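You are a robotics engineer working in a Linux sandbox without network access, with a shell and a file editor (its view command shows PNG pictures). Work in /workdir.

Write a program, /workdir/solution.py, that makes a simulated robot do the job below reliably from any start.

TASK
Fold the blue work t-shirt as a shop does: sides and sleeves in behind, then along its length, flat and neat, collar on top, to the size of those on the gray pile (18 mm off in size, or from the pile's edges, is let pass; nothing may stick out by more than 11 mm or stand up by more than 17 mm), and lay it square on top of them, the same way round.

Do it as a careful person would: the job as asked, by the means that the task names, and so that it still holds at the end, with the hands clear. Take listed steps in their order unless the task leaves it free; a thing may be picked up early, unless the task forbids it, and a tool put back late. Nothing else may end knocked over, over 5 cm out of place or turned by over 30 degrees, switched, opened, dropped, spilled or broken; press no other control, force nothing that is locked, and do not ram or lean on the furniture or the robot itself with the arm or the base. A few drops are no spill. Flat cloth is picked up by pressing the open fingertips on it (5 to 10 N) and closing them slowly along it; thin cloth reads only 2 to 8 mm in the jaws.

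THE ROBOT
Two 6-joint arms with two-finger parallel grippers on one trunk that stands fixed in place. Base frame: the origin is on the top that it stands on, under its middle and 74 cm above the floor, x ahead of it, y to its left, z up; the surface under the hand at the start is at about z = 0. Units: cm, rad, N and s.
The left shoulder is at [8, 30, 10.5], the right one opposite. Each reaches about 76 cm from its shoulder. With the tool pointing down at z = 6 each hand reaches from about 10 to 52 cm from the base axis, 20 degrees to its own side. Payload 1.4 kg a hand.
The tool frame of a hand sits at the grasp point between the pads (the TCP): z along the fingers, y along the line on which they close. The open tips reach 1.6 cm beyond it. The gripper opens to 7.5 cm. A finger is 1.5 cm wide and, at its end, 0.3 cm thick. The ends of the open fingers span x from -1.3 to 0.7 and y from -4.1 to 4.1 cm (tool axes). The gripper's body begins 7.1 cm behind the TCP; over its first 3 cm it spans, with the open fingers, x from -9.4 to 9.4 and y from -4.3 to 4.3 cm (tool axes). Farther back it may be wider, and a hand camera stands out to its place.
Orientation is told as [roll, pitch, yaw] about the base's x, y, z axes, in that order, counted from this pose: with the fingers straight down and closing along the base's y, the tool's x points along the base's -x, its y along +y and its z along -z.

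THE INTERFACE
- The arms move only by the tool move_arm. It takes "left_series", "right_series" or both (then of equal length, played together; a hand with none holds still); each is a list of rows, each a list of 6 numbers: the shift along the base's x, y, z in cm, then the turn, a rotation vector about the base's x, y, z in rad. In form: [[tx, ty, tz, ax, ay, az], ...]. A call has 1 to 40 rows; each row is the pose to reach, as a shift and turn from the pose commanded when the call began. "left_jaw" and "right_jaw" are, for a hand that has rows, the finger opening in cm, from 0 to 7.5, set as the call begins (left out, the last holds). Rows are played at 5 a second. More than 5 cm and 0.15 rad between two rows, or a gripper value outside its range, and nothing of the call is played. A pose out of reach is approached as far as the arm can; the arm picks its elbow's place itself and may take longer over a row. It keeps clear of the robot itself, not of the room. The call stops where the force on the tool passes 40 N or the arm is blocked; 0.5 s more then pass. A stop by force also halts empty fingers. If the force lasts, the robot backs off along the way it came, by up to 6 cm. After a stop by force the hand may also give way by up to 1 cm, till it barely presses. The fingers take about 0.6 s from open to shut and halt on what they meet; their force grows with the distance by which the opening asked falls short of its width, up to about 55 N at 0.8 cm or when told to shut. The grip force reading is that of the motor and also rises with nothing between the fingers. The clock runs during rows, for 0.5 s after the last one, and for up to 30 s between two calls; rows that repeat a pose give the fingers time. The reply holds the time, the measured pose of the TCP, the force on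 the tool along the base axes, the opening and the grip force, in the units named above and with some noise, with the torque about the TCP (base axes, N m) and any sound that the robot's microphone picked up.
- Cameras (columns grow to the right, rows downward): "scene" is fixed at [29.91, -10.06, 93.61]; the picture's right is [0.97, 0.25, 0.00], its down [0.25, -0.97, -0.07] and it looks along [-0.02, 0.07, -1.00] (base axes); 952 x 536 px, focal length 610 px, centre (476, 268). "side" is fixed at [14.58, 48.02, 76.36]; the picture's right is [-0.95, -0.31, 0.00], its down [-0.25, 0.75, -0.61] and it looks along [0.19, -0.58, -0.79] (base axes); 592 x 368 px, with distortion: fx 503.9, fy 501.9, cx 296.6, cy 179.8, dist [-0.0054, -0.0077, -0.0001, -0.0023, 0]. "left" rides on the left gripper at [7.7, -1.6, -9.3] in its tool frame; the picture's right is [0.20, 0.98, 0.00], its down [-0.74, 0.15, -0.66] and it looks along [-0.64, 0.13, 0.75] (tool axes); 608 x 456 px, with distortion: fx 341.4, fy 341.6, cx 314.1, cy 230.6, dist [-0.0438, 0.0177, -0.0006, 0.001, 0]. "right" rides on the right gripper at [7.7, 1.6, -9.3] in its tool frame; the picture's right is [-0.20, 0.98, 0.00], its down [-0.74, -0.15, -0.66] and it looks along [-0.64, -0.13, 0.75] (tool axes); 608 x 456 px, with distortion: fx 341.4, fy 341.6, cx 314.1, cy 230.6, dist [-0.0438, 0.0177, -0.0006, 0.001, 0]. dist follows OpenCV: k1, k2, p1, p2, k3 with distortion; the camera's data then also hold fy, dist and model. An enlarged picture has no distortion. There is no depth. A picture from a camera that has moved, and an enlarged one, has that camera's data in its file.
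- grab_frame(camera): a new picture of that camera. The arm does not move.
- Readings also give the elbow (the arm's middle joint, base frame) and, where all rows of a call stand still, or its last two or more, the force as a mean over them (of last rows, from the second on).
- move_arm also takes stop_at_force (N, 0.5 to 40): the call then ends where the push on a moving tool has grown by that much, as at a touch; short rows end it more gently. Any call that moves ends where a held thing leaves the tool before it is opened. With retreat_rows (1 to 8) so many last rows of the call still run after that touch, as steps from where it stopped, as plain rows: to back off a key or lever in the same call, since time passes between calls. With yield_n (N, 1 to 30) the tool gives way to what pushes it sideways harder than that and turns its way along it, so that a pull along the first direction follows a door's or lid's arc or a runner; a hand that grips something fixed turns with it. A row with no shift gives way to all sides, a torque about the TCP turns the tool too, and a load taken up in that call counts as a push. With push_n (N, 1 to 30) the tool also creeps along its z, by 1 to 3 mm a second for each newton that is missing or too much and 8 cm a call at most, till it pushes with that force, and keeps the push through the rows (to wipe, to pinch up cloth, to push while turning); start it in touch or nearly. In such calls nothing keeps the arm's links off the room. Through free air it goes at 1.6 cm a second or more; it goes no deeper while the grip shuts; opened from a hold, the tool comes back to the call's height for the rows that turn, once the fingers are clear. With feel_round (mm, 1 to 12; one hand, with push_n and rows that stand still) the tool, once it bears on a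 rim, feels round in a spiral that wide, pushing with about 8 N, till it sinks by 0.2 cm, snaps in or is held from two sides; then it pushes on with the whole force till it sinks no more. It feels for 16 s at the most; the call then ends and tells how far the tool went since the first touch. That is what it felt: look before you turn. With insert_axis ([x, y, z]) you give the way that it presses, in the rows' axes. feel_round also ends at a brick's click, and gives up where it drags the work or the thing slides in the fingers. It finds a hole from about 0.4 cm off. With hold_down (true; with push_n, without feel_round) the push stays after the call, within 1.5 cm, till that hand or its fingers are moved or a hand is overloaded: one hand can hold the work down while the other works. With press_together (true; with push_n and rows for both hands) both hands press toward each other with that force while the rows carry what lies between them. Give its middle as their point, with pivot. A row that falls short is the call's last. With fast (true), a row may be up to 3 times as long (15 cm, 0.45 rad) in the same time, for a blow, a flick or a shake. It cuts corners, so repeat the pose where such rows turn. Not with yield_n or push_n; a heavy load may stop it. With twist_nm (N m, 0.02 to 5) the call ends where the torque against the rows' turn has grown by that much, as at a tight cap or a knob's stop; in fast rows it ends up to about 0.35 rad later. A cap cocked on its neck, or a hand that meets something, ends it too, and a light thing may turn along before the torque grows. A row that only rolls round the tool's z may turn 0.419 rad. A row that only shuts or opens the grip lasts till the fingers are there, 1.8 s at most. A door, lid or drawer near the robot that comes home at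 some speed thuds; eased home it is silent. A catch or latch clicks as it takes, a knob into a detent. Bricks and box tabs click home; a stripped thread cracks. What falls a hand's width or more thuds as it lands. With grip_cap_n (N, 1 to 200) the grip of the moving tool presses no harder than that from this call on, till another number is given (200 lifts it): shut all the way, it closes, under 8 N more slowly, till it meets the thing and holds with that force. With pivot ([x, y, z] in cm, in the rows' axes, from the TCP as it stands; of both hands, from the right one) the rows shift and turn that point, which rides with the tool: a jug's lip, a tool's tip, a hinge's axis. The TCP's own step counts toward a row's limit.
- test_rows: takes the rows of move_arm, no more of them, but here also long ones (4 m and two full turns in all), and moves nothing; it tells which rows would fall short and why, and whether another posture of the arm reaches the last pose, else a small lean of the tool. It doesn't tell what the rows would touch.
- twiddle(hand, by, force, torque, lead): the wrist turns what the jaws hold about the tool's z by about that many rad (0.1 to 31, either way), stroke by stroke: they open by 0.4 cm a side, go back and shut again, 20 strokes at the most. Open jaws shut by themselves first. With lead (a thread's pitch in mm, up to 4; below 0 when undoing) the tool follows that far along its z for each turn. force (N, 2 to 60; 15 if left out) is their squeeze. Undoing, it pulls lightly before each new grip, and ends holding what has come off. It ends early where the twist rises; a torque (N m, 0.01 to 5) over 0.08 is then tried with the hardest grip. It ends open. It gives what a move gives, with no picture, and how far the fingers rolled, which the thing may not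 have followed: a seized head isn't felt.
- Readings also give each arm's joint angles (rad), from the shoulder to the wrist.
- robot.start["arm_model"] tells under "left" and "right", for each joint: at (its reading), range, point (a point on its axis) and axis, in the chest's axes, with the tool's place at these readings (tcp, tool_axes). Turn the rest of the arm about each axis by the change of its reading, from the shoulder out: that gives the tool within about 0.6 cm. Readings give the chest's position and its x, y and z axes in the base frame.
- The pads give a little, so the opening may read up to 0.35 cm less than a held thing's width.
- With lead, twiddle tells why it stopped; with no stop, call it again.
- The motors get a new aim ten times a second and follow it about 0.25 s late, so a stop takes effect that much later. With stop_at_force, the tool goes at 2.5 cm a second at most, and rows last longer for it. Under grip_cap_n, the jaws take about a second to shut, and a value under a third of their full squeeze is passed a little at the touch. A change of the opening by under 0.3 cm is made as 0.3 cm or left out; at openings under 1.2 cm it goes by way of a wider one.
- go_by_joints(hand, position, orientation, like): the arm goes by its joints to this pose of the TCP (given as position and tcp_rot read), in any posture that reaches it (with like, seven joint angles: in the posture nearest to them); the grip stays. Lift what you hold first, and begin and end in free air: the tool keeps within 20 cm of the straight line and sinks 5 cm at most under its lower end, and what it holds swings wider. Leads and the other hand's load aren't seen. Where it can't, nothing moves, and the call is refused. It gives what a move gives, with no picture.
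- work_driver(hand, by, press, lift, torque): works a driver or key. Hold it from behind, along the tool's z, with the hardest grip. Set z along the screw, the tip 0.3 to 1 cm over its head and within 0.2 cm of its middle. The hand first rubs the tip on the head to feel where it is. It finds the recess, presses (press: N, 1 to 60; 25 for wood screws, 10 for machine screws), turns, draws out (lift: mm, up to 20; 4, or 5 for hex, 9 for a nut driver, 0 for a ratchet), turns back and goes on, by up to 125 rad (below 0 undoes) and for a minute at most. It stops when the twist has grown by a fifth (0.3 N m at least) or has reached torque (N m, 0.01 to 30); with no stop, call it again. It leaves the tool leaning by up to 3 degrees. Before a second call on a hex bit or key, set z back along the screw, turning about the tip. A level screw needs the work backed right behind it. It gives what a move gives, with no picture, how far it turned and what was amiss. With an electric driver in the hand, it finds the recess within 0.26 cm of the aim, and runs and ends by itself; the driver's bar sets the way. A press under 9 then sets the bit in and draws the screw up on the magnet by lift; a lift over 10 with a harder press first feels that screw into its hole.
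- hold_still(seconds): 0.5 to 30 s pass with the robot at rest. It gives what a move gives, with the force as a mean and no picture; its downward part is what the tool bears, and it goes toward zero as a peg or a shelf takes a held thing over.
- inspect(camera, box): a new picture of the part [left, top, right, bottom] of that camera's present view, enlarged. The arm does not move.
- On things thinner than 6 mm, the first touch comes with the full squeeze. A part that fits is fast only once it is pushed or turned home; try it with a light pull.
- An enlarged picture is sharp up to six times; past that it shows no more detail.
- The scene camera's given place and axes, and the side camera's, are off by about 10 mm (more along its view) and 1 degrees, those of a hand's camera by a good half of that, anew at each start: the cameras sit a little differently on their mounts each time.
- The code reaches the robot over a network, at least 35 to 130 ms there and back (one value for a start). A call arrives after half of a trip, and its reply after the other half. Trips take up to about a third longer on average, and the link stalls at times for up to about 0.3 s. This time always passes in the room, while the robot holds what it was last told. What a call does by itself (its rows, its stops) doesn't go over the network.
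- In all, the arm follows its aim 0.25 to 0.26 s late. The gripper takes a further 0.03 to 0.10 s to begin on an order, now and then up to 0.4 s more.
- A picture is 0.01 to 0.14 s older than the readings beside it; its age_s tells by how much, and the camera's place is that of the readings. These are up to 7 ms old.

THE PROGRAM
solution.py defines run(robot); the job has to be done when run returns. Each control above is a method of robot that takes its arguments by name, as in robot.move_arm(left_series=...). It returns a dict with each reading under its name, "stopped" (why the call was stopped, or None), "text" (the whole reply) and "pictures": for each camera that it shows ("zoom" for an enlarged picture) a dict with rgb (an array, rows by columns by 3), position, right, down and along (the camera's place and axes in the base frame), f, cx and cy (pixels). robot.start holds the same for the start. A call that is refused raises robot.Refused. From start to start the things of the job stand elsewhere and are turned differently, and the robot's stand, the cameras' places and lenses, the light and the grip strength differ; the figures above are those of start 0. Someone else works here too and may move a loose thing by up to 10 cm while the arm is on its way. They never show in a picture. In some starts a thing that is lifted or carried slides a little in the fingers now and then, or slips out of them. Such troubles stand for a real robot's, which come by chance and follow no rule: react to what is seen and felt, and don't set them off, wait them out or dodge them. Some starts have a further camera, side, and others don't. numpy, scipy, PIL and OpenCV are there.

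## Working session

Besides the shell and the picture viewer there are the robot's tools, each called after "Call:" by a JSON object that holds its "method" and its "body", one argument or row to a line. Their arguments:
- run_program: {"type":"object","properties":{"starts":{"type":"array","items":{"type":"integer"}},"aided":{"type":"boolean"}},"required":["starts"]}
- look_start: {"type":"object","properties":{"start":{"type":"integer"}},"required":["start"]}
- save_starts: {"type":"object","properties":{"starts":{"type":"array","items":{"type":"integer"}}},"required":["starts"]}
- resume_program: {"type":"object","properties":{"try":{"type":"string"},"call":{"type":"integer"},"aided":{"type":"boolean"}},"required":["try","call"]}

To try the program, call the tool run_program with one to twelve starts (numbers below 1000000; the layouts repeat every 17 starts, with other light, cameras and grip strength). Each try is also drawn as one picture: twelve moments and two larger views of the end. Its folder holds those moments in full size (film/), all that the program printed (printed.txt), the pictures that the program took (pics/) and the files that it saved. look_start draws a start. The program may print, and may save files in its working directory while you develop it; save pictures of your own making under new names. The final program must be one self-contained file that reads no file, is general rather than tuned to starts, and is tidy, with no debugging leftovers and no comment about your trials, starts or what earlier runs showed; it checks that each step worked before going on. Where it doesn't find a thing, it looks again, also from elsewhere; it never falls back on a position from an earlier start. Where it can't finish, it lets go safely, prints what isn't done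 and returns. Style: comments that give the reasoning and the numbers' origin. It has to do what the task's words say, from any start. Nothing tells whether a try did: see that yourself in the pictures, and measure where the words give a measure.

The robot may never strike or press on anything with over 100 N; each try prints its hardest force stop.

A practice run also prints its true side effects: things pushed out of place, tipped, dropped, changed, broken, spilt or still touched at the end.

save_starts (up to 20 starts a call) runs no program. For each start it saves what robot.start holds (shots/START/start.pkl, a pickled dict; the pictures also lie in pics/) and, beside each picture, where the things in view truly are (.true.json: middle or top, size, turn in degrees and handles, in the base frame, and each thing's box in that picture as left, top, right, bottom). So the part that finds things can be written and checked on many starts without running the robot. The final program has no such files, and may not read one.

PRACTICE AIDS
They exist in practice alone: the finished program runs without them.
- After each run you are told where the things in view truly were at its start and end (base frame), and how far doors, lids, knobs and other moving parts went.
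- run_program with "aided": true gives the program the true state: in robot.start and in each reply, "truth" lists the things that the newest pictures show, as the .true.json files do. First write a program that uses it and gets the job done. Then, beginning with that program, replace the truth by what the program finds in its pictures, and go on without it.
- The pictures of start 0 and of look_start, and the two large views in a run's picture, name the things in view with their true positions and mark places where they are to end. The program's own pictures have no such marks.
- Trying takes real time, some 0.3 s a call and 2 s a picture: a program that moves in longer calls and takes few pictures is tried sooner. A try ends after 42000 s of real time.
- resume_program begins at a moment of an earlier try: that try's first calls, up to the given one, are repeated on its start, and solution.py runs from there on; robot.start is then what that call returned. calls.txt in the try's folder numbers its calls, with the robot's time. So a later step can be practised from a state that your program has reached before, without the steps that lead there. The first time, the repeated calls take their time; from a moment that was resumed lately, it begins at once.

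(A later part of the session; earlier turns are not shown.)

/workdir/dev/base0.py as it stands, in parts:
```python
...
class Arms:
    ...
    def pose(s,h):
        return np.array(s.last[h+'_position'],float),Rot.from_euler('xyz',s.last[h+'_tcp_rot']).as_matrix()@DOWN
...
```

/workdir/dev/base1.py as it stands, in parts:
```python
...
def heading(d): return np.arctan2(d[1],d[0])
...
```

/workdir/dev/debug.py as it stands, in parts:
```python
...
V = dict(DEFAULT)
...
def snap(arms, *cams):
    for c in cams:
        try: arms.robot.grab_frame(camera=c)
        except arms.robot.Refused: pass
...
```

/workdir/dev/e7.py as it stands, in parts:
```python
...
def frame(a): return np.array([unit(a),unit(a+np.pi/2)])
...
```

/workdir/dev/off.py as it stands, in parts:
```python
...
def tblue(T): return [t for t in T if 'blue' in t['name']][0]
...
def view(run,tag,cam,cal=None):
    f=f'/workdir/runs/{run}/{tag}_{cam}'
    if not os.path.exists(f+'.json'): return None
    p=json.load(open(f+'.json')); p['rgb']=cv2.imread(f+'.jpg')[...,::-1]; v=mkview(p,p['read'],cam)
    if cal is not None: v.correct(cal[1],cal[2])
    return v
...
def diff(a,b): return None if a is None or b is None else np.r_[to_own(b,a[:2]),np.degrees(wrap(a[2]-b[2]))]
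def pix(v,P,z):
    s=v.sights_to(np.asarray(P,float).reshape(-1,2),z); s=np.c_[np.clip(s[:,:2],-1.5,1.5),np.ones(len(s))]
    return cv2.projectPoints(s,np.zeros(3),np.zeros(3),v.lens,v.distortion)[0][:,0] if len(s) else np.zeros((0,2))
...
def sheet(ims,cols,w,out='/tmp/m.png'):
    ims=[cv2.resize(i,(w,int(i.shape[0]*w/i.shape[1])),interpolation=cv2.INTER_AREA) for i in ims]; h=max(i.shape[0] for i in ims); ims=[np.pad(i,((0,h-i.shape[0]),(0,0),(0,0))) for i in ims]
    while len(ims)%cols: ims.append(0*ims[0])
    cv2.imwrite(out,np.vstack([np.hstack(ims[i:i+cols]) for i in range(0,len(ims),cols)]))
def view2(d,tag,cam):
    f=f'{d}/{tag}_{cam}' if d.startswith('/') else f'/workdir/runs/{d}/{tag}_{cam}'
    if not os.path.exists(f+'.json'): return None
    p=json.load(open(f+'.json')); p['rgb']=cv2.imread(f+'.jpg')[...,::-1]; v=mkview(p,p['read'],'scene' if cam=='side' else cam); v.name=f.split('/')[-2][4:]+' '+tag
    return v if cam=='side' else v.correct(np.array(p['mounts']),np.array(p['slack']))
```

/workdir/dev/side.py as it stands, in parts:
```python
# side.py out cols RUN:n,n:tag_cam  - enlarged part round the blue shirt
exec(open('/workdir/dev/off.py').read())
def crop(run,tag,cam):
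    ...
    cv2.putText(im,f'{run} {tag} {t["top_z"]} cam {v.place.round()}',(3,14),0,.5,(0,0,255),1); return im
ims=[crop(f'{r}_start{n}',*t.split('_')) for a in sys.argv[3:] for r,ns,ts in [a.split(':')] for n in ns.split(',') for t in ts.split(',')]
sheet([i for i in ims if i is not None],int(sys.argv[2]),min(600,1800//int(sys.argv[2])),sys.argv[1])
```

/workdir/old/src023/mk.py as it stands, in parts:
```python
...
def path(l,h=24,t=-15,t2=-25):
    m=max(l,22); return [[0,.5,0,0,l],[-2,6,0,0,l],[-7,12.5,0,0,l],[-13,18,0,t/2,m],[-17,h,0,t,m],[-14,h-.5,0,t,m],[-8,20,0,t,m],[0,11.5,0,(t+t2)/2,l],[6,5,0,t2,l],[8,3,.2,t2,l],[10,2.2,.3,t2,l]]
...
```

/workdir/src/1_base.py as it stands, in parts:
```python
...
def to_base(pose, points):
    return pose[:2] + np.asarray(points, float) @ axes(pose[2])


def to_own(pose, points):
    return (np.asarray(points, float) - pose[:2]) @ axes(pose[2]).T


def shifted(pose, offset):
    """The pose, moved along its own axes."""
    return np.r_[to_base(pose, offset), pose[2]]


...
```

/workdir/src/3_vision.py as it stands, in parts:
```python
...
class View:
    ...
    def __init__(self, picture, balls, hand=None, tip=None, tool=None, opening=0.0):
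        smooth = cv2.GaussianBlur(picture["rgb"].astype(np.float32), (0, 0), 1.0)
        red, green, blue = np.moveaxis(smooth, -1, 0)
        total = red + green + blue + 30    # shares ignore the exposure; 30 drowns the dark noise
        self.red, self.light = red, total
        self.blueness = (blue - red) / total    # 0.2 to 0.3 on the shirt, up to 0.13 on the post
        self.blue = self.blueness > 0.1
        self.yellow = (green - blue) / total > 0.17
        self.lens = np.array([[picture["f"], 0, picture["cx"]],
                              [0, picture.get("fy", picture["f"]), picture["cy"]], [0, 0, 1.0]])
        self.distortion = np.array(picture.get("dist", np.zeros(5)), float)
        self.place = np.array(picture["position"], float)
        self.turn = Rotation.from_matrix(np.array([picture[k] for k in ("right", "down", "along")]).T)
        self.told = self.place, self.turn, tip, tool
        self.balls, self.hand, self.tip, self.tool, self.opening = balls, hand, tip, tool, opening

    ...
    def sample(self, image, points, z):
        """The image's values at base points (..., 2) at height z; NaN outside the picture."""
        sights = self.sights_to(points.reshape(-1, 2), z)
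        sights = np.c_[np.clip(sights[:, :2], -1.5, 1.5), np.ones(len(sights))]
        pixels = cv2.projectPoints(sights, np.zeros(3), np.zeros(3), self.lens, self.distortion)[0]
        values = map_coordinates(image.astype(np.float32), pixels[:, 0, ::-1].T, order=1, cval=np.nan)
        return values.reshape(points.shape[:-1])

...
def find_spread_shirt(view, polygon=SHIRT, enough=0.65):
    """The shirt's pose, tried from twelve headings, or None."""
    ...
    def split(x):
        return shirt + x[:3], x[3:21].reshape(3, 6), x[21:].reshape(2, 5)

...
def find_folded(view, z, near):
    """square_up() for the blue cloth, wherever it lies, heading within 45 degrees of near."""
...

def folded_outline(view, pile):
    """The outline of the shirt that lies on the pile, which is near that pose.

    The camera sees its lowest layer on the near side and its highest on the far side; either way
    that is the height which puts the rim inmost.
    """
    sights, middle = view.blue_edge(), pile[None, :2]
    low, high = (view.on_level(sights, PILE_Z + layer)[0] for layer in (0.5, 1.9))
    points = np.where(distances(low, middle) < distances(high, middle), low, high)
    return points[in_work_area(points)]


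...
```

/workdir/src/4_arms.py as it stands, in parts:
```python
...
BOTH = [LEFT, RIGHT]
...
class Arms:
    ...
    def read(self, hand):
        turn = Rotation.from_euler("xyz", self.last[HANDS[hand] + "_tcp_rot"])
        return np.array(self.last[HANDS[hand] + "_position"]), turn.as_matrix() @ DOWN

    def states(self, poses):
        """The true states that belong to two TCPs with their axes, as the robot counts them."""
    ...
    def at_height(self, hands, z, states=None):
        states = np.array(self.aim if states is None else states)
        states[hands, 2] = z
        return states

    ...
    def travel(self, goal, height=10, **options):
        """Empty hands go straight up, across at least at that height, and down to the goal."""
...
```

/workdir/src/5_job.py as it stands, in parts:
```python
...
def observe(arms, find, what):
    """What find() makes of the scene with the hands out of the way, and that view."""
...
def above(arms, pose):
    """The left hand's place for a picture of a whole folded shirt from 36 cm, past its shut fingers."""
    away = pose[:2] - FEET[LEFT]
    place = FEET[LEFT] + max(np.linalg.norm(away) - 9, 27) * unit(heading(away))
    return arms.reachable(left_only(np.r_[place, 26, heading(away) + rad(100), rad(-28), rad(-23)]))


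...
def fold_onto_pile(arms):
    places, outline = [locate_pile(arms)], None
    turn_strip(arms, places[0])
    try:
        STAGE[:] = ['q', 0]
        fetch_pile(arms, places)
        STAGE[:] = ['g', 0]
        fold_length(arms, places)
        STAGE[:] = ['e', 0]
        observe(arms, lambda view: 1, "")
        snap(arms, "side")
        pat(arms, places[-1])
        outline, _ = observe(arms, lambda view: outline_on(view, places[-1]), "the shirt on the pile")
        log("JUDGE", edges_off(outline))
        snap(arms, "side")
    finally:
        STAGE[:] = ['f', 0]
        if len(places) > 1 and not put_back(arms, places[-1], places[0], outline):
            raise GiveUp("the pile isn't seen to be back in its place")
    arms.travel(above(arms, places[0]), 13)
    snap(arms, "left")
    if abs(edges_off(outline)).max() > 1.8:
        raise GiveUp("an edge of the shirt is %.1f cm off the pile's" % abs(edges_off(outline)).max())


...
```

View /tmp/m.png

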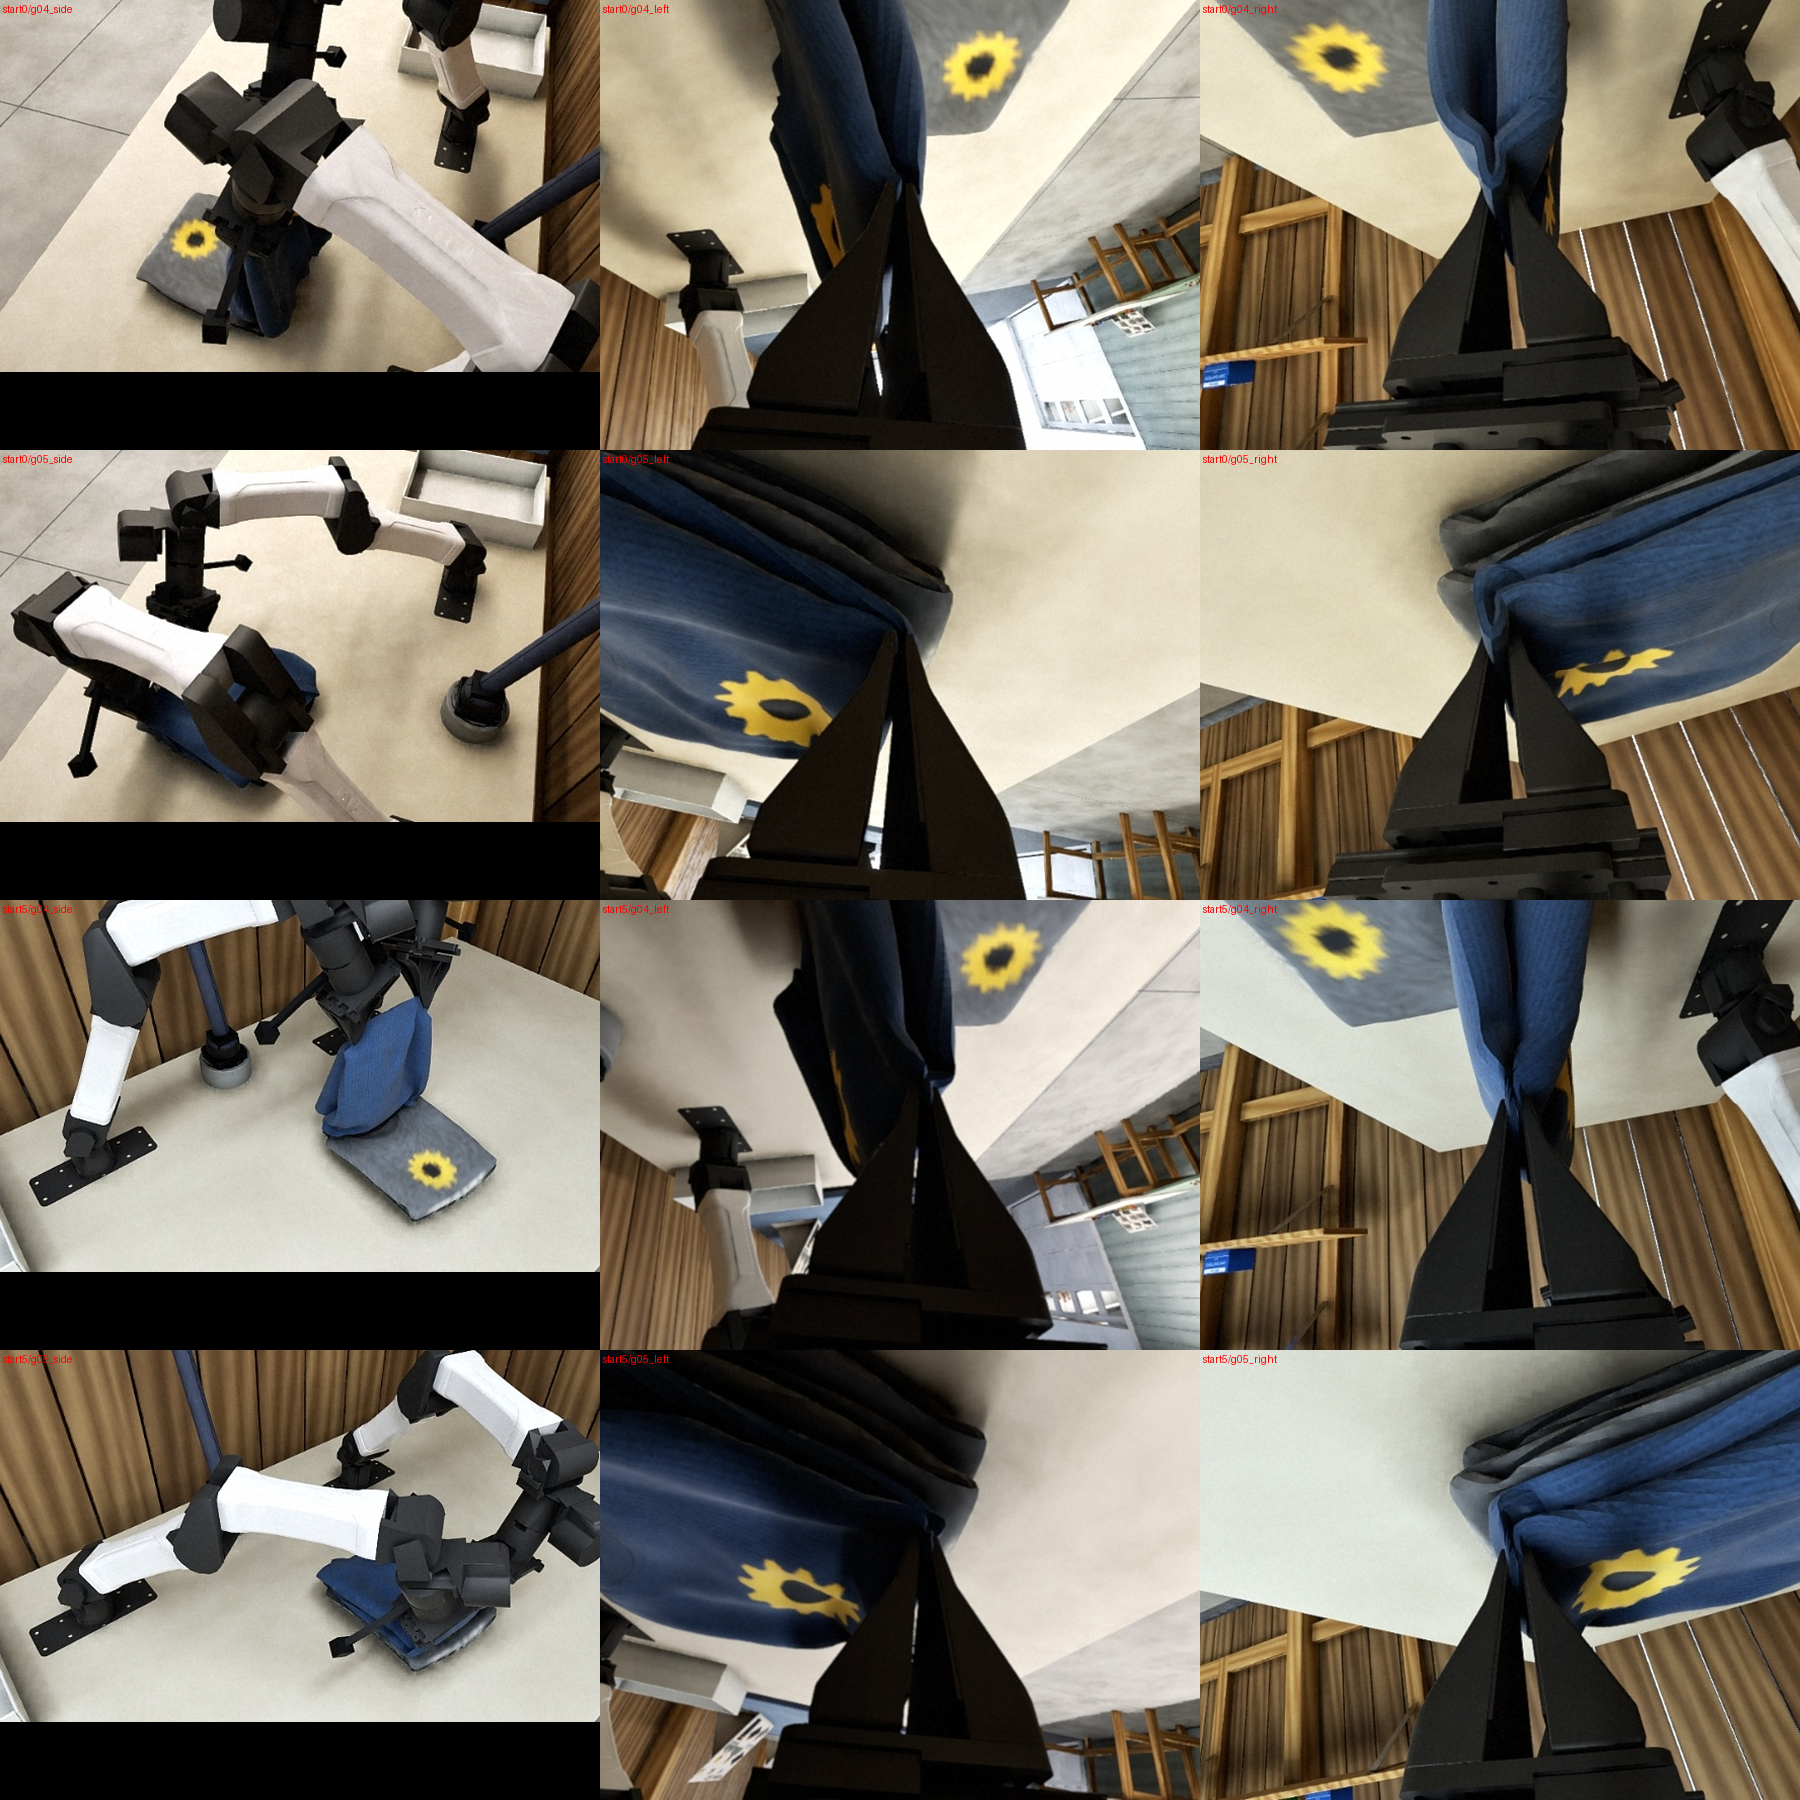

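```bash
cd /workdir; for r in 027 026; do for d in runs/${r}_start*; do echo -n "${d#runs/}: "; grep "TRUTH \(g0[345]\|p0[1456]\|q01\|e0\|z\)" $d/log.txt | sed 's/.*TRUTH \(...\).*"top_z": \([0-9.]*\).*/\1=\2/' | tr '\n' ' '; echo; done; done; cat /tmp/w2.py; python3 - <<'E'
import sys,glob; sys.path.insert(0,'/workdir/dev'); from ev import *
# table packages: hem and sleeves in the package's own frame
for run in sorted(glob.glob('/workdir/runs/027_start*')):
    t=states(run)['p01'][0]; C=np.array(t['corners'])[:,:2]; n=np.array(t['neck'][:2]); far=C[np.argsort(-np.linalg.norm(C-n,axis=1))[:2]].mean(0); a=np.arctan2(*(far-n)[::-1]); P=np.array(t['own_corners']); P[:,:2]=(P[:,:2]-n)@frame(a).T-[11.7,0]
    print(run[-8:],'hem',P[0],P[1],'sleeve',P[2],P[3],t['top_z'])
E
```

```text
027_start0: g03=3.4 p01=3.4 p04=3.4 p05=3.3 p06=3.2 e01=8.0 e02=7.4 z01=7.4 
027_start10: g03=3.6 p01=3.6 p04=3.6 p05=3.6 p06=3.6 e01=7.6 e02=7.1 z01=7.1 
027_start18: g03=3.7 p01=3.7 p04=3.7 p05=4.0 p06=3.8 e01=7.2 e02=7.1 z01=7.0 
027_start21: g03=4.4 p01=4.4 p04=4.4 p05=4.5 p06=4.4 e01=8.5 e02=7.7 z01=7.6 
027_start26: g03=3.4 p01=3.4 p04=3.4 p05=3.4 p06=3.3 e01=8.7 e02=8.7 z01=8.7 
027_start28: g03=3.9 p01=3.9 p04=3.9 p05=4.0 p06=3.9 e01=7.1 e02=7.0 z01=6.9 
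027_start29: g03=4.5 p01=4.5 p04=4.5 p05=4.5 p06=4.6 e01=8.2 e02=8.2 e03=8.2 e04=11.1 e05=10.6 e06=10.5 z01=7.6 
027_start3: g03=3.9 p01=3.9 p04=3.9 p05=3.8 p06=3.8 e01=8.1 e02=7.5 z01=7.4 
027_start30: g03=4.0 p01=4.0 p04=4.0 p05=4.1 p06=3.9 e01=8.0 e02=7.5 z01=7.4 
027_start33: g03=3.6 p01=3.6 p04=3.6 p05=3.6 p06=3.5 e01=8.5 e02=8.5 z01=8.5 
027_start5: g03=4.0 p01=4.0 p04=4.0 p05=4.3 p06=4.1 e01=7.8 e02=7.3 z01=7.3 
027_start6: g03=4.0 p01=4.0 p04=4.0 p05=3.9 p06=3.8 e01=8.6 e02=8.6 z01=8.4 
026_start0: g03=22.6 g04=4.8 p01=3.8 p04=4.0 e01=7.6 e02=7.6 e03=7.4 z01=7.5 
026_start1: g03=22.9 g04=5.0 p01=4.6 p04=4.6 e01=7.7 e02=7.7 e03=7.4 z01=7.4 
026_start10: g03=22.9 g04=5.2 p01=4.1 p04=4.1 e01=7.6 e02=7.6 e03=7.5 z01=8.9 
026_start14: g03=23.0 g04=4.9 p01=3.8 p04=3.7 e01=7.9 e02=7.3 e03=7.3 z01=7.3 
026_start15: g03=22.8 g04=5.0 p01=3.9 p04=3.9 e01=8.3 e02=7.3 e03=7.2 z01=7.5 
026_start3: g03=23.0 g04=5.2 p01=4.1 p04=4.2 e01=7.7 e02=7.2 e03=7.1 z01=7.0 
026_start4: g03=22.7 g04=4.8 p01=3.9 p04=3.9 e01=7.6 e02=7.6 e03=7.2 z01=7.3 
026_start5: g03=23.1 g04=5.0 p01=4.0 p04=4.0 z01=3.9 
026_start6: g03=22.4 g04=4.7 p01=3.7 p04=3.7 e01=7.6 e02=7.6 e03=7.5 z01=7.9 
026_start7: g03=22.8 g04=4.9 p01=3.9 p04=3.9 e01=7.8 e02=7.7 e03=7.8 z01=7.7 
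026_start8: g03=23.2 g04=5.6 p01=4.1 p04=4.3 e01=8.9 e02=7.9 e03=7.3 z01=7.3 
026_start9: g03=22.8 g04=5.0 p01=3.9 p04=4.0 e01=8.6 e02=7.9 e03=7.5 z01=7.5 
import sys,glob,re; sys.path.insert(0,'/workdir/dev')
from ev import *
for r in sys.argv[1:]:
  for run in sorted(glob.glob(f'/workdir/runs/{r}_start*'),key=lambda r:int(r.split('start')[1])):
    S=states(run); out=[]
    for tag in ['b03']+[k for k in S if re.match('g0[3-9]',k)]:
        if tag not in S: continue
        t=S[tag][0]; C=np.array(t['corners'])[:,:2]; n=np.array(t['neck'][:2]); O=np.array(t['own_corners'])[:,:2]
        if tag=='a03': continue
        c=C.mean(0); f=np.arctan2(*(c-n)[::-1]); L=(C-n)@frame(f).T; o=np.argsort(L[:,0]); far=C[o[2:]].mean(0); f=np.arctan2(*(far-n)[::-1]); F=frame(f); L=(C-n)@F.T; sh=L[o[:2]]; sh=sh[np.argsort(-sh[:,1])]; O=(O-n)@F.T
        out.append('%s a%3.0f sh %s sl %s%s w%.1f'%(tag,np.degrees(f),sh[:,1],O[2],O[3],abs(np.diff(L[o[2:],1]))[0]) if tag!='g01' else 'a%3.0f'%np.degrees(f))
    print('%3s'%run.split('start')[1],' | '.join(out))
7_start0 hem [-12.0  -2.8   0.5] [-10.4   5.6   0.8] sleeve [-6.9 -2.6  1.7] [-3.7  5.4  1.6] 3.4
_start10 hem [-11.9  -4.7   0.6] [-8.2  7.3  0.2] sleeve [-5.9 -2.7  1.4] [-5.0  3.5  1.3] 3.6
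_start18 hem [-10.6  -5.3   0.5] [-10.4   3.6   0.7] sleeve [-6.8 -3.3  1.6] [-4.9  2.3  1.1] 3.7
_start21 hem [-8.5 -1.6  0.4] [-10.6   5.0   0.4] sleeve [-9.0  1.9  0.4] [-4.3  3.3  1.1] 4.4
_start26 hem [-11.7  -4.2   0.6] [-11.4   5.1   0.7] sleeve [-5.3 -3.6  1.6] [-5.1  4.1  0.9] 3.4
_start28 hem [-9.5 -3.0  0.8] [-10.0   7.4   0.4] sleeve [-8.0  1.5  0.8] [-3.2  4.4  0.9] 3.9
_start29 hem [-10.2  -4.2   0.9] [-10.4   4.7   0.4] sleeve [-7.3  1.1  2.0] [-4.5  0.2  0.5] 4.5
7_start3 hem [-9.3 -5.5  0.4] [-9.2  1.8  1.0] sleeve [-6.0 -3.9  1.8] [-6.4  1.8  1.0] 3.9
_start30 hem [-10.6  -5.6   0.7] [-10.8   2.0   0.5] sleeve [-6.6 -3.6  1.6] [-5.8  0.5  0.5] 4.0
_start33 hem [-11.5  -6.3   0.5] [-9.6  5.1  0.5] sleeve [-5.8 -3.4  1.4] [-5.1  3.6  0.9] 3.6
7_start5 hem [-8.1 -4.2  0.7] [-10.6   4.7   1.1] sleeve [-5.8 -5.0  1.9] [-5.7  5.0  2.1] 4.0
7_start6 hem [-11.0  -4.8   0.6] [-8.2  4.1  0.3] sleeve [-7.9 -1.7  0.5] [-3.8  3.5  1.1] 4.0
```

```bash
cd /workdir; grep -h "^strip" runs/028_start*/log.txt | cut -c1-150; python3 - <<'E'
s=open('src/5_job.py').read()
s=s.replace("if len(places) > 1 and not put_back","if V.get('back') and len(places) > 1 and not put_back")
s=s.replace('''    arms.travel(above(arms, places[0]), 13)
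    snap(arms, "left")
''','')
s=s.replace('''        observe(arms, lambda view: 1, "")
        snap(arms, "side")
''','''        arms.travel(arms.at_height(BOTH, 12), 12)
        snap(arms, "scene")
''')
open('src/5_job.py','w').write(s)
E
cat > /tmp/mk.py <<'E'
import sys; sys.path.insert(0,'/workdir/dev'); from mk2 import mk
import numpy as np
def up(peel=0,a=0):
    if peel: return [[0,.5,0,0,14],[-3.5,5.5,a/2,0,16],[-9.5,12,a,5,20],[-15.5,18.5,a,12,24],[-18.5,24,a,20,26],[-18,27.5,a,20,26]]
    return [[0,.5,0,0,14],[-2,6,a/2,0,16],[-6,13,a,5,20],[-10,19,a,12,24],[-13,25,a,20,26],[-13.4,27.5,a,20,26]]
def down(d=0,a=0):
    z=.55*d
    return [[-16+d*.6,27.7+z/2,a,20,26],[-13.5+d,27+z,a,18,26],[-8.3+d,24.1+z/2,a,12,22],[-.3+d,15.6,a,5,18],[5.7+d/2,9.1,a,0,16],[7.7,7.1,max(a,.2),0,16],[9.7,6.3,max(a,.3),0,16]]
def pats(f): return [(10,4,0,6),(10,-4,0,6)]+[(x,y,0,f) for x,y in ((-1,4),(-1,-4),(-5,4),(-5,-4),(3,4),(3,-4),(-2,0))]
D=dict(half=(8.8,8.7,8.9),S=(36.2,-13.4,3),ph=-3,px=(37,38),inset=2.2,at=0.4,up=up(),down=down(),bias=(0,0),v2=2.6,pats=pats(6))
g=[1,1,0,1,1,1,0,0,0,1,0]; PB=[np.roll(g,i) for i in range(11)]+[np.zeros(11,int)]
VAR={}
for n,r in zip([0,1,2,4,5,7,8,9,11,12,13,15],PB):
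    a=.7*int(r[0]); VAR[n]=dict(up=up(r[1],a),S=(40.5 if r[1] else 36.2,-13.4,3),down=down(-4 if r[2] else -1.5,a),inset=3.5 if r[3] else 2.2,v2=1.6 if r[4] else 2.6,half=(9.3,9.1,9.3) if r[5] else (8.7,8.6,8.8),pats=pats(14 if r[6] else 6),code=''.join(map(str,r[:7])))
if __name__=='__main__':
    mk(D,VAR,{})
E
cp /tmp/mk.py dev/mk029.py; python3 /tmp/mk.py; sed -i "s/,sep='\\\\n  ')/)/" dev/fake2.py; timeout 550 python3 dev/fake2.py 0 1 2 5 | cut -c1-600
```

```text
strip [ 35.85 -12.59   0.23] 48.23445918193934 [array([-0.02,  9.96]), array([-0.03, -9.96]), array([-0.05, 24.12])]
strip [ 34.9  -12.13   0.17] 48.471816356531605 [array([-0.02,  9.77]), array([-0.03, -9.77]), array([-0.05, 24.24])]
strip [ 36.67 -13.48   0.2 ] 48.491460042148034 [array([-0.07,  9.08]), array([-0.02, -9.08]), array([-0.1 , 24.25])]
strip [ 36.87 -13.05   0.24] 46.87181278797365 [array([-0.04,  9.54]), array([-0.06, -9.54]), array([-0.11, 23.44])]
strip [ 36.27 -13.51   0.09] 49.14409749122181 [array([-0.04,  9.13]), array([-0.  , -9.13]), array([-0.04, 24.57])]
strip [ 37.09 -13.45   0.16] 47.93686262008704 [array([-0.04,  8.85]), array([-0.04, -8.85]), array([-0.08, 23.97])]
strip [ 36.13 -13.74   0.2 ] 48.184048609998285 [array([-0.07,  9.51]), array([ 0.01, -9.51]), array([-0.06, 24.09])]
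strip [ 35.32 -13.52   0.16] 47.54322217564708 [array([-0.05,  9.33]), array([-0.04, -9.33]), array([-0.09, 23.77])]
strip [ 35.68 -13.18   0.12] 48.63362907168229 [array([-0.03,  9.17]), array([-0.01, -9.17]), array([-0.05, 24.32])]
strip [ 36.02 -12.9    0.17] 48.218002396154745 [array([-0.01,  9.36]), array([-0.04, -9.36]), array([-0.05, 24.11])]
strip [ 35.72 -13.6    0.22] 48.19157224582591 [array([-0.06,  9.29]), array([-0.03, -9.29]), array([-0.09, 24.1 ])]
strip [ 37.28 -13.29   0.17] 48.25514456384148 [array([-0.02,  9.2 ]), array([-0.02, -9.2 ]), array([-0.05, 24.13])]
[0, 1, 2, 4, 5, 7, 8, 9, 11, 12, 13, 15] []
Not done: folding the shirt along its length, laying it square on the pile (an edge of the shirt is 1.8 cm off the pile's).
0 t 169 cpu 6.6 
    [74] e travel<fold_onto_pile<g n=1 t=114.7 real=5 !! margin -0.07 at 1:9 
    [76] e travel<pat<fold_onto_pile n=16 t=118.6 real=5 !! margin -0.06 at 0:9 BESIDE [38.    8.58 -0.05] [-0.1  -0.65 -0.25] strip [ 40.35 -13.45   0.05] AGAIN [-0.    0.    0.07] JUDGE [ 0.7  -1.84 -0.99 -0.87]
Done: the folded shirt lies on the pile.
1 t 170 cpu 6.7 
    [74] e travel<fold_onto_pile<g n=1 t=114.5 real=5 !! margin -0.09 at 1:9 
    [76] e travel<pat<fold_onto_pile n=16 t=118.4 real=5 !! margin -0.08 at 0:9 BESIDE [38.    8.54 -0.05] [-0.24 -0.73  0.93] strip [ 40.35 -13.5    0.05] AGAIN [0.03 0.03 0.02] JUDGE [ 0.47 -1.4  -1.44 -1.22]
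Not done: folding the shirt along its length, laying it square on the pile (an edge of the shirt is 2.0 cm off the pile's).
2 t 167 cpu 6.8 
    [74] e travel<fold_onto_pile<g n=1 t=112.3 real=5 !! margin -0.06 at 1:9 
    [76] e travel<pat<fold_onto_pile n=16 t=116.2 real=6 !! margin -0.06 at 0:9 BESIDE [38.    8.8  -0.05] [-0.29 -0.58  0.45] strip [ 36.   -13.48   0.06] AGAIN [-0.   -0.01  0.08] JUDGE [ 0.55 -2.04 -0.93 -0.49]
Done: the folded shirt lies on the pile.
5 t 168 cpu 6.7 
    [74] e travel<fold_onto_pile<g n=1 t=113.9 real=5 !! margin -0.08 at 1:9 
    [76] e travel<pat<fold_onto_pile n=16 t=117.8 real=5 !! margin -0.08 at 0:9 BESIDE [38.    8.86 -0.05] [-0.21 -0.71  0.68] strip [ 36.02 -13.45   0.06] AGAIN [-0.   -0.01  0.08] JUDGE [ 0.6  -1.45 -1.21 -0.87]
```

```bash
cd /workdir; cat > dev/strip.py <<'E'
# strip.py out cols RUN:n,n:tag,tag - rectified along the strip
exec(open('/workdir/dev/off.py').read())
def crop(run,tag,s=9):
    v=view2(run,tag,'scene'); t=tblue(v.truth); n=np.array(t['neck'][:2]); c=np.array(t['centre'][:2]); r=find_folded(v,.6,heading(c-n)); pose=r[0]
    X,Y=np.meshgrid(-np.arange(-28,28,1/s),-np.arange(-16,16,1/s),indexing='ij'); P=to_base(pose,np.stack([X,Y],-1))
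    q=pix(v,P.reshape(-1,2),.6).reshape(*X.shape,2).astype(np.float32); im=cv2.remap((255*(v.rgb[...,::-1]/255.)**.55).astype(np.uint8),q[...,0],q[...,1],cv2.INTER_CUBIC)
    for o in np.array(t['own_corners']): x,y=to_own(pose,o[:2]); cv2.circle(im,(int((16-y)*s),int((28-x)*s)),3,(0,0,255),-1)
    cv2.putText(im,f'{run[4:]} {tag} {t["top_z"]} {np.degrees(pose[2]):.0f} {2*r[2]:.1f}',(3,14),0,.5,(0,0,255),1); return im
sheet([crop(f'{r}_start{n}',t) for a in sys.argv[3:] for r,ns,ts in [a.split(':')] for n in ns.split(',') for t in ts.split(',')],int(sys.argv[2]),min(288,1800//int(sys.argv[2])),sys.argv[1])
E
python3 dev/strip.py /tmp/m.png 6 028:0,1,2,3,4,5,8,14,15:b03,g01
```

```text
(no output)
```

View /tmp/m.png

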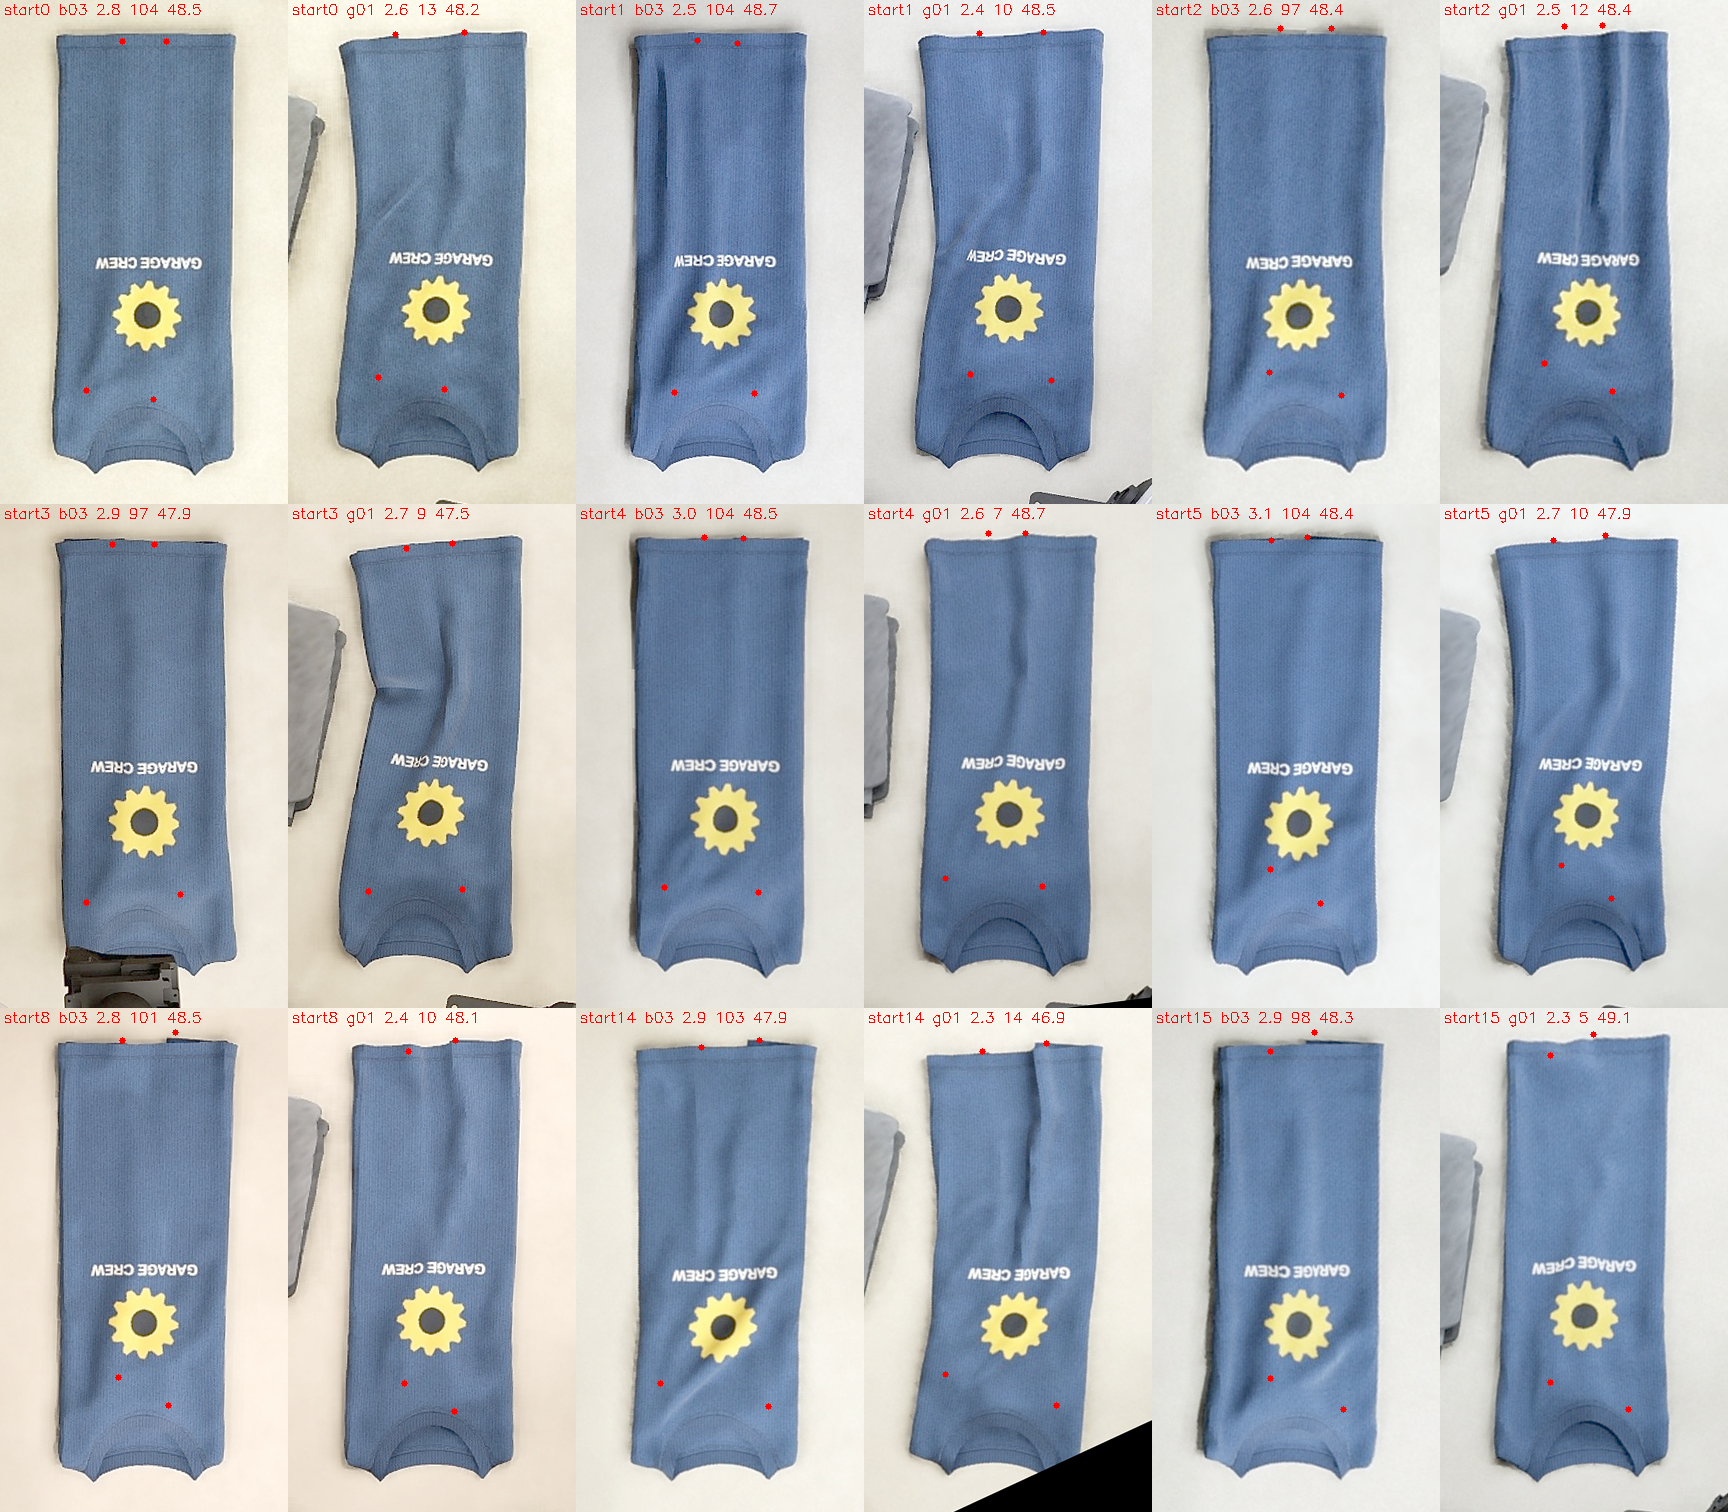

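```bash
cd /workdir; python3 - <<'E'
s=open('src/3_vision.py').read()
s=s.replace("self.red, self.light = red, total","self.red, self.light, self.white = red, total, np.minimum(red, blue)")
s=s.replace('''def folded_outline(view, pile):''','''def lettering(view, near, z):
    """The pose of the white lettering across the chest, which lies within 4 cm of near; or None."""
    grid = np.mgrid[-4:4:0.1, -7.5:7.5:0.1].reshape(2, -1).T
    white = np.nan_to_num(view.sample(view.white, to_base(near, grid), z))
    cloth, ink = np.percentile(white, [50, 98])
    points = grid[white > (cloth + ink) / 2]
    if ink < 1.6 * cloth or len(points) < 200:
        return None
    line = np.array([0, np.median(points[:, 0])])
    for width in (2, 1.2, 1):    # the letters are 1.3 cm high
        points = points[abs(points[:, 0] - np.polyval(line, points[:, 1])) < width]
        line = np.polyfit(points[:, 1], points[:, 0], 1)
    if np.ptp(points[:, 1]) < 9:
        return None
    middle = (points[:, 1].min() + points[:, 1].max()) / 2
    return shifted(near, [np.polyval(line, middle), middle]) - [0, 0, np.arctan(line[0])]


def folded_outline(view, pile):''')
open('src/3_vision.py','w').write(s)
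E
cat > /tmp/l1.py <<'E'
exec(open('/workdir/dev/off.py').read())
sys.path.insert(0,'/workdir/dev'); from ev import states
R=[]
for run in sorted(glob.glob('/workdir/runs/02[78]_start*')):
    run=run.split('/')[-1]; v=view2(run,'a01','scene'); sh=find_spread_shirt(v); l0=lettering(v,shifted(sh,[22.5,0]),.3)
    v=view2(run,'b03','scene'); st=find_folded(v,.6,np.pi/2); l1=lettering(v,st[0],.8)
    v=view2(run,'g01','scene'); st2=find_folded(v,.6,.1); l2=lettering(v,st2[0],.8); out=[run,'spread',diff(l0,sh),'strip',diff(l1,st[0]),'turned',diff(l2,st2[0])]
    if run[:3]=='028':
        t,up,lo=states('/workdir/runs/'+run)['e01']; n=to_own(up,t['neck'][:2]); O=to_own(up,np.array(t['own_corners'])[:2,:2]); out+=['neck',n,'hem y %.1f dx %.1f'%(O[:,1].mean(),O[1,0]-O[0,0])]; R.append([*diff(l2,st2[0]),*n,O[:,1].mean(),O[1,0]-O[0,0],O[:,0].mean()])
    print(*out)
print(np.corrcoef(np.array(R).T)[:3,3:])
E
timeout 500 python3 /tmp/l1.py
```

```text
027_start0 spread [22.6 -0.0  0.4] strip [-1.1 -0.5  0.9] turned [-0.6 -1.0 -0.8]
027_start10 spread [22.6 -0.0  0.3] strip [-1.0 -0.2  1.2] turned [-0.7 -0.8  1.9]
027_start18 spread [22.6 -0.1  0.3] strip [-0.9  0.1  0.4] turned [-0.7  0.0 -0.7]
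027_start21 spread [22.5 -0.0  0.4] strip [-1.0 -0.2  0.9] turned [-0.9 -0.2 -0.3]
027_start26 spread [22.6 -0.0  0.2] strip [-1.1 -0.5  0.0] turned [-0.9 -0.8 -2.3]
027_start28 spread [22.7 -0.0  0.3] strip [-0.8 -0.4  0.7] turned [-0.9 -0.7  0.2]
027_start29 spread [22.6 -0.1  0.3] strip [-0.9 -0.3 -0.1] turned [-0.9 -0.2 -1.2]
027_start3 spread [ 22.6   0.0   0.3] strip [-1.1  0.1 -0.8] turned [-0.9  0.1 -1.2]
027_start30 spread [22.6 -0.0  0.3] strip [-1.1 -0.3  0.2] turned [-0.6 -1.0 -1.3]
027_start33 spread [22.6 -0.1  0.2] strip [-1.0 -0.1  1.2] turned [-0.7 -0.4  0.0]
027_start5 spread [22.6 -0.0  0.4] strip [-1.3 -0.3  1.6] turned [-1.1 -0.9 -0.1]
027_start6 spread [22.6 -0.1  0.3] strip [-1.2  0.3  2.3] turned [-0.9  0.0  1.9]
028_start0 spread [22.6 -0.0  0.4] strip [-1.2 -0.5  0.2] turned [-0.7 -0.9 -1.0] neck [-12.0  -0.4] hem y 2.8 dx 2.7
028_start1 spread [22.6 -0.1  0.4] strip [-0.9 -0.4 -0.2] turned [-0.6 -0.9 -2.5] neck [-11.8   1.6] hem y 2.3 dx 1.7
028_start10 spread [22.6 -0.0  0.3] strip [-1.1 -0.2  1.7] turned [-0.9 -0.2  2.2] neck [-10.6  -1.0] hem y -1.9 dx 3.1
028_start14 spread [22.6 -0.1  0.3] strip [-1.6 -0.5  2.1] turned [-1.5 -1.1  1.0] neck [-11.8  -2.3] hem y 1.0 dx 3.3
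028_start15 spread [22.6 -0.1  0.2] strip [-1.1 -0.0  0.5] turned [-0.6  0.1  1.8] neck [-12.0  -0.4] hem y -0.5 dx 1.7
028_start16 spread [ 22.6   0.0   0.2] strip [-1.3  0.3  0.8] turned [-1.0 -0.1  2.2] neck [-11.8   0.7] hem y -0.2 dx 2.9
028_start2 spread [22.6 -0.1  0.4] strip [-1.0 -0.3  1.6] turned [-0.8 -0.3 -1.2] neck [-12.2  -0.3] hem y -1.1 dx 1.7
028_start3 spread [22.6 -0.0  0.3] strip [-1.2  0.1  0.1] turned [-0.7 -0.7 -3.1] neck [-9.9  3.0] hem y 1.9 dx -3.8
028_start4 spread [22.7 -0.1  0.2] strip [-1.0 -0.5 -0.3] turned [-0.8 -0.5 -0.3] neck [-11.3  -1.0] hem y 1.3 dx -1.3
028_start5 spread [22.6 -0.0  0.4] strip [-1.3 -0.4  0.2] turned [-0.9 -0.7 -0.8] neck [-11.7  -0.2] hem y 1.3 dx -1.2
028_start6 spread [22.6 -0.1  0.3] strip [-1.0  1.0  1.7] turned [-0.7  0.4  0.3] neck [-11.6   0.8] hem y -1.7 dx 1.5
028_start8 spread [22.6 -0.0  0.4] strip [-1.0  0.1  0.4] turned [-0.9 -0.1  0.6] neck [-11.7  -1.2] hem y -0.5 dx 3.3
[[ 0.1  0.6  0.1 -0.4 -0.6]
 [-0.0  0.0 -0.8  0.2 -0.4]
 [-0.2 -0.6 -0.6  0.6 -0.2]]
```

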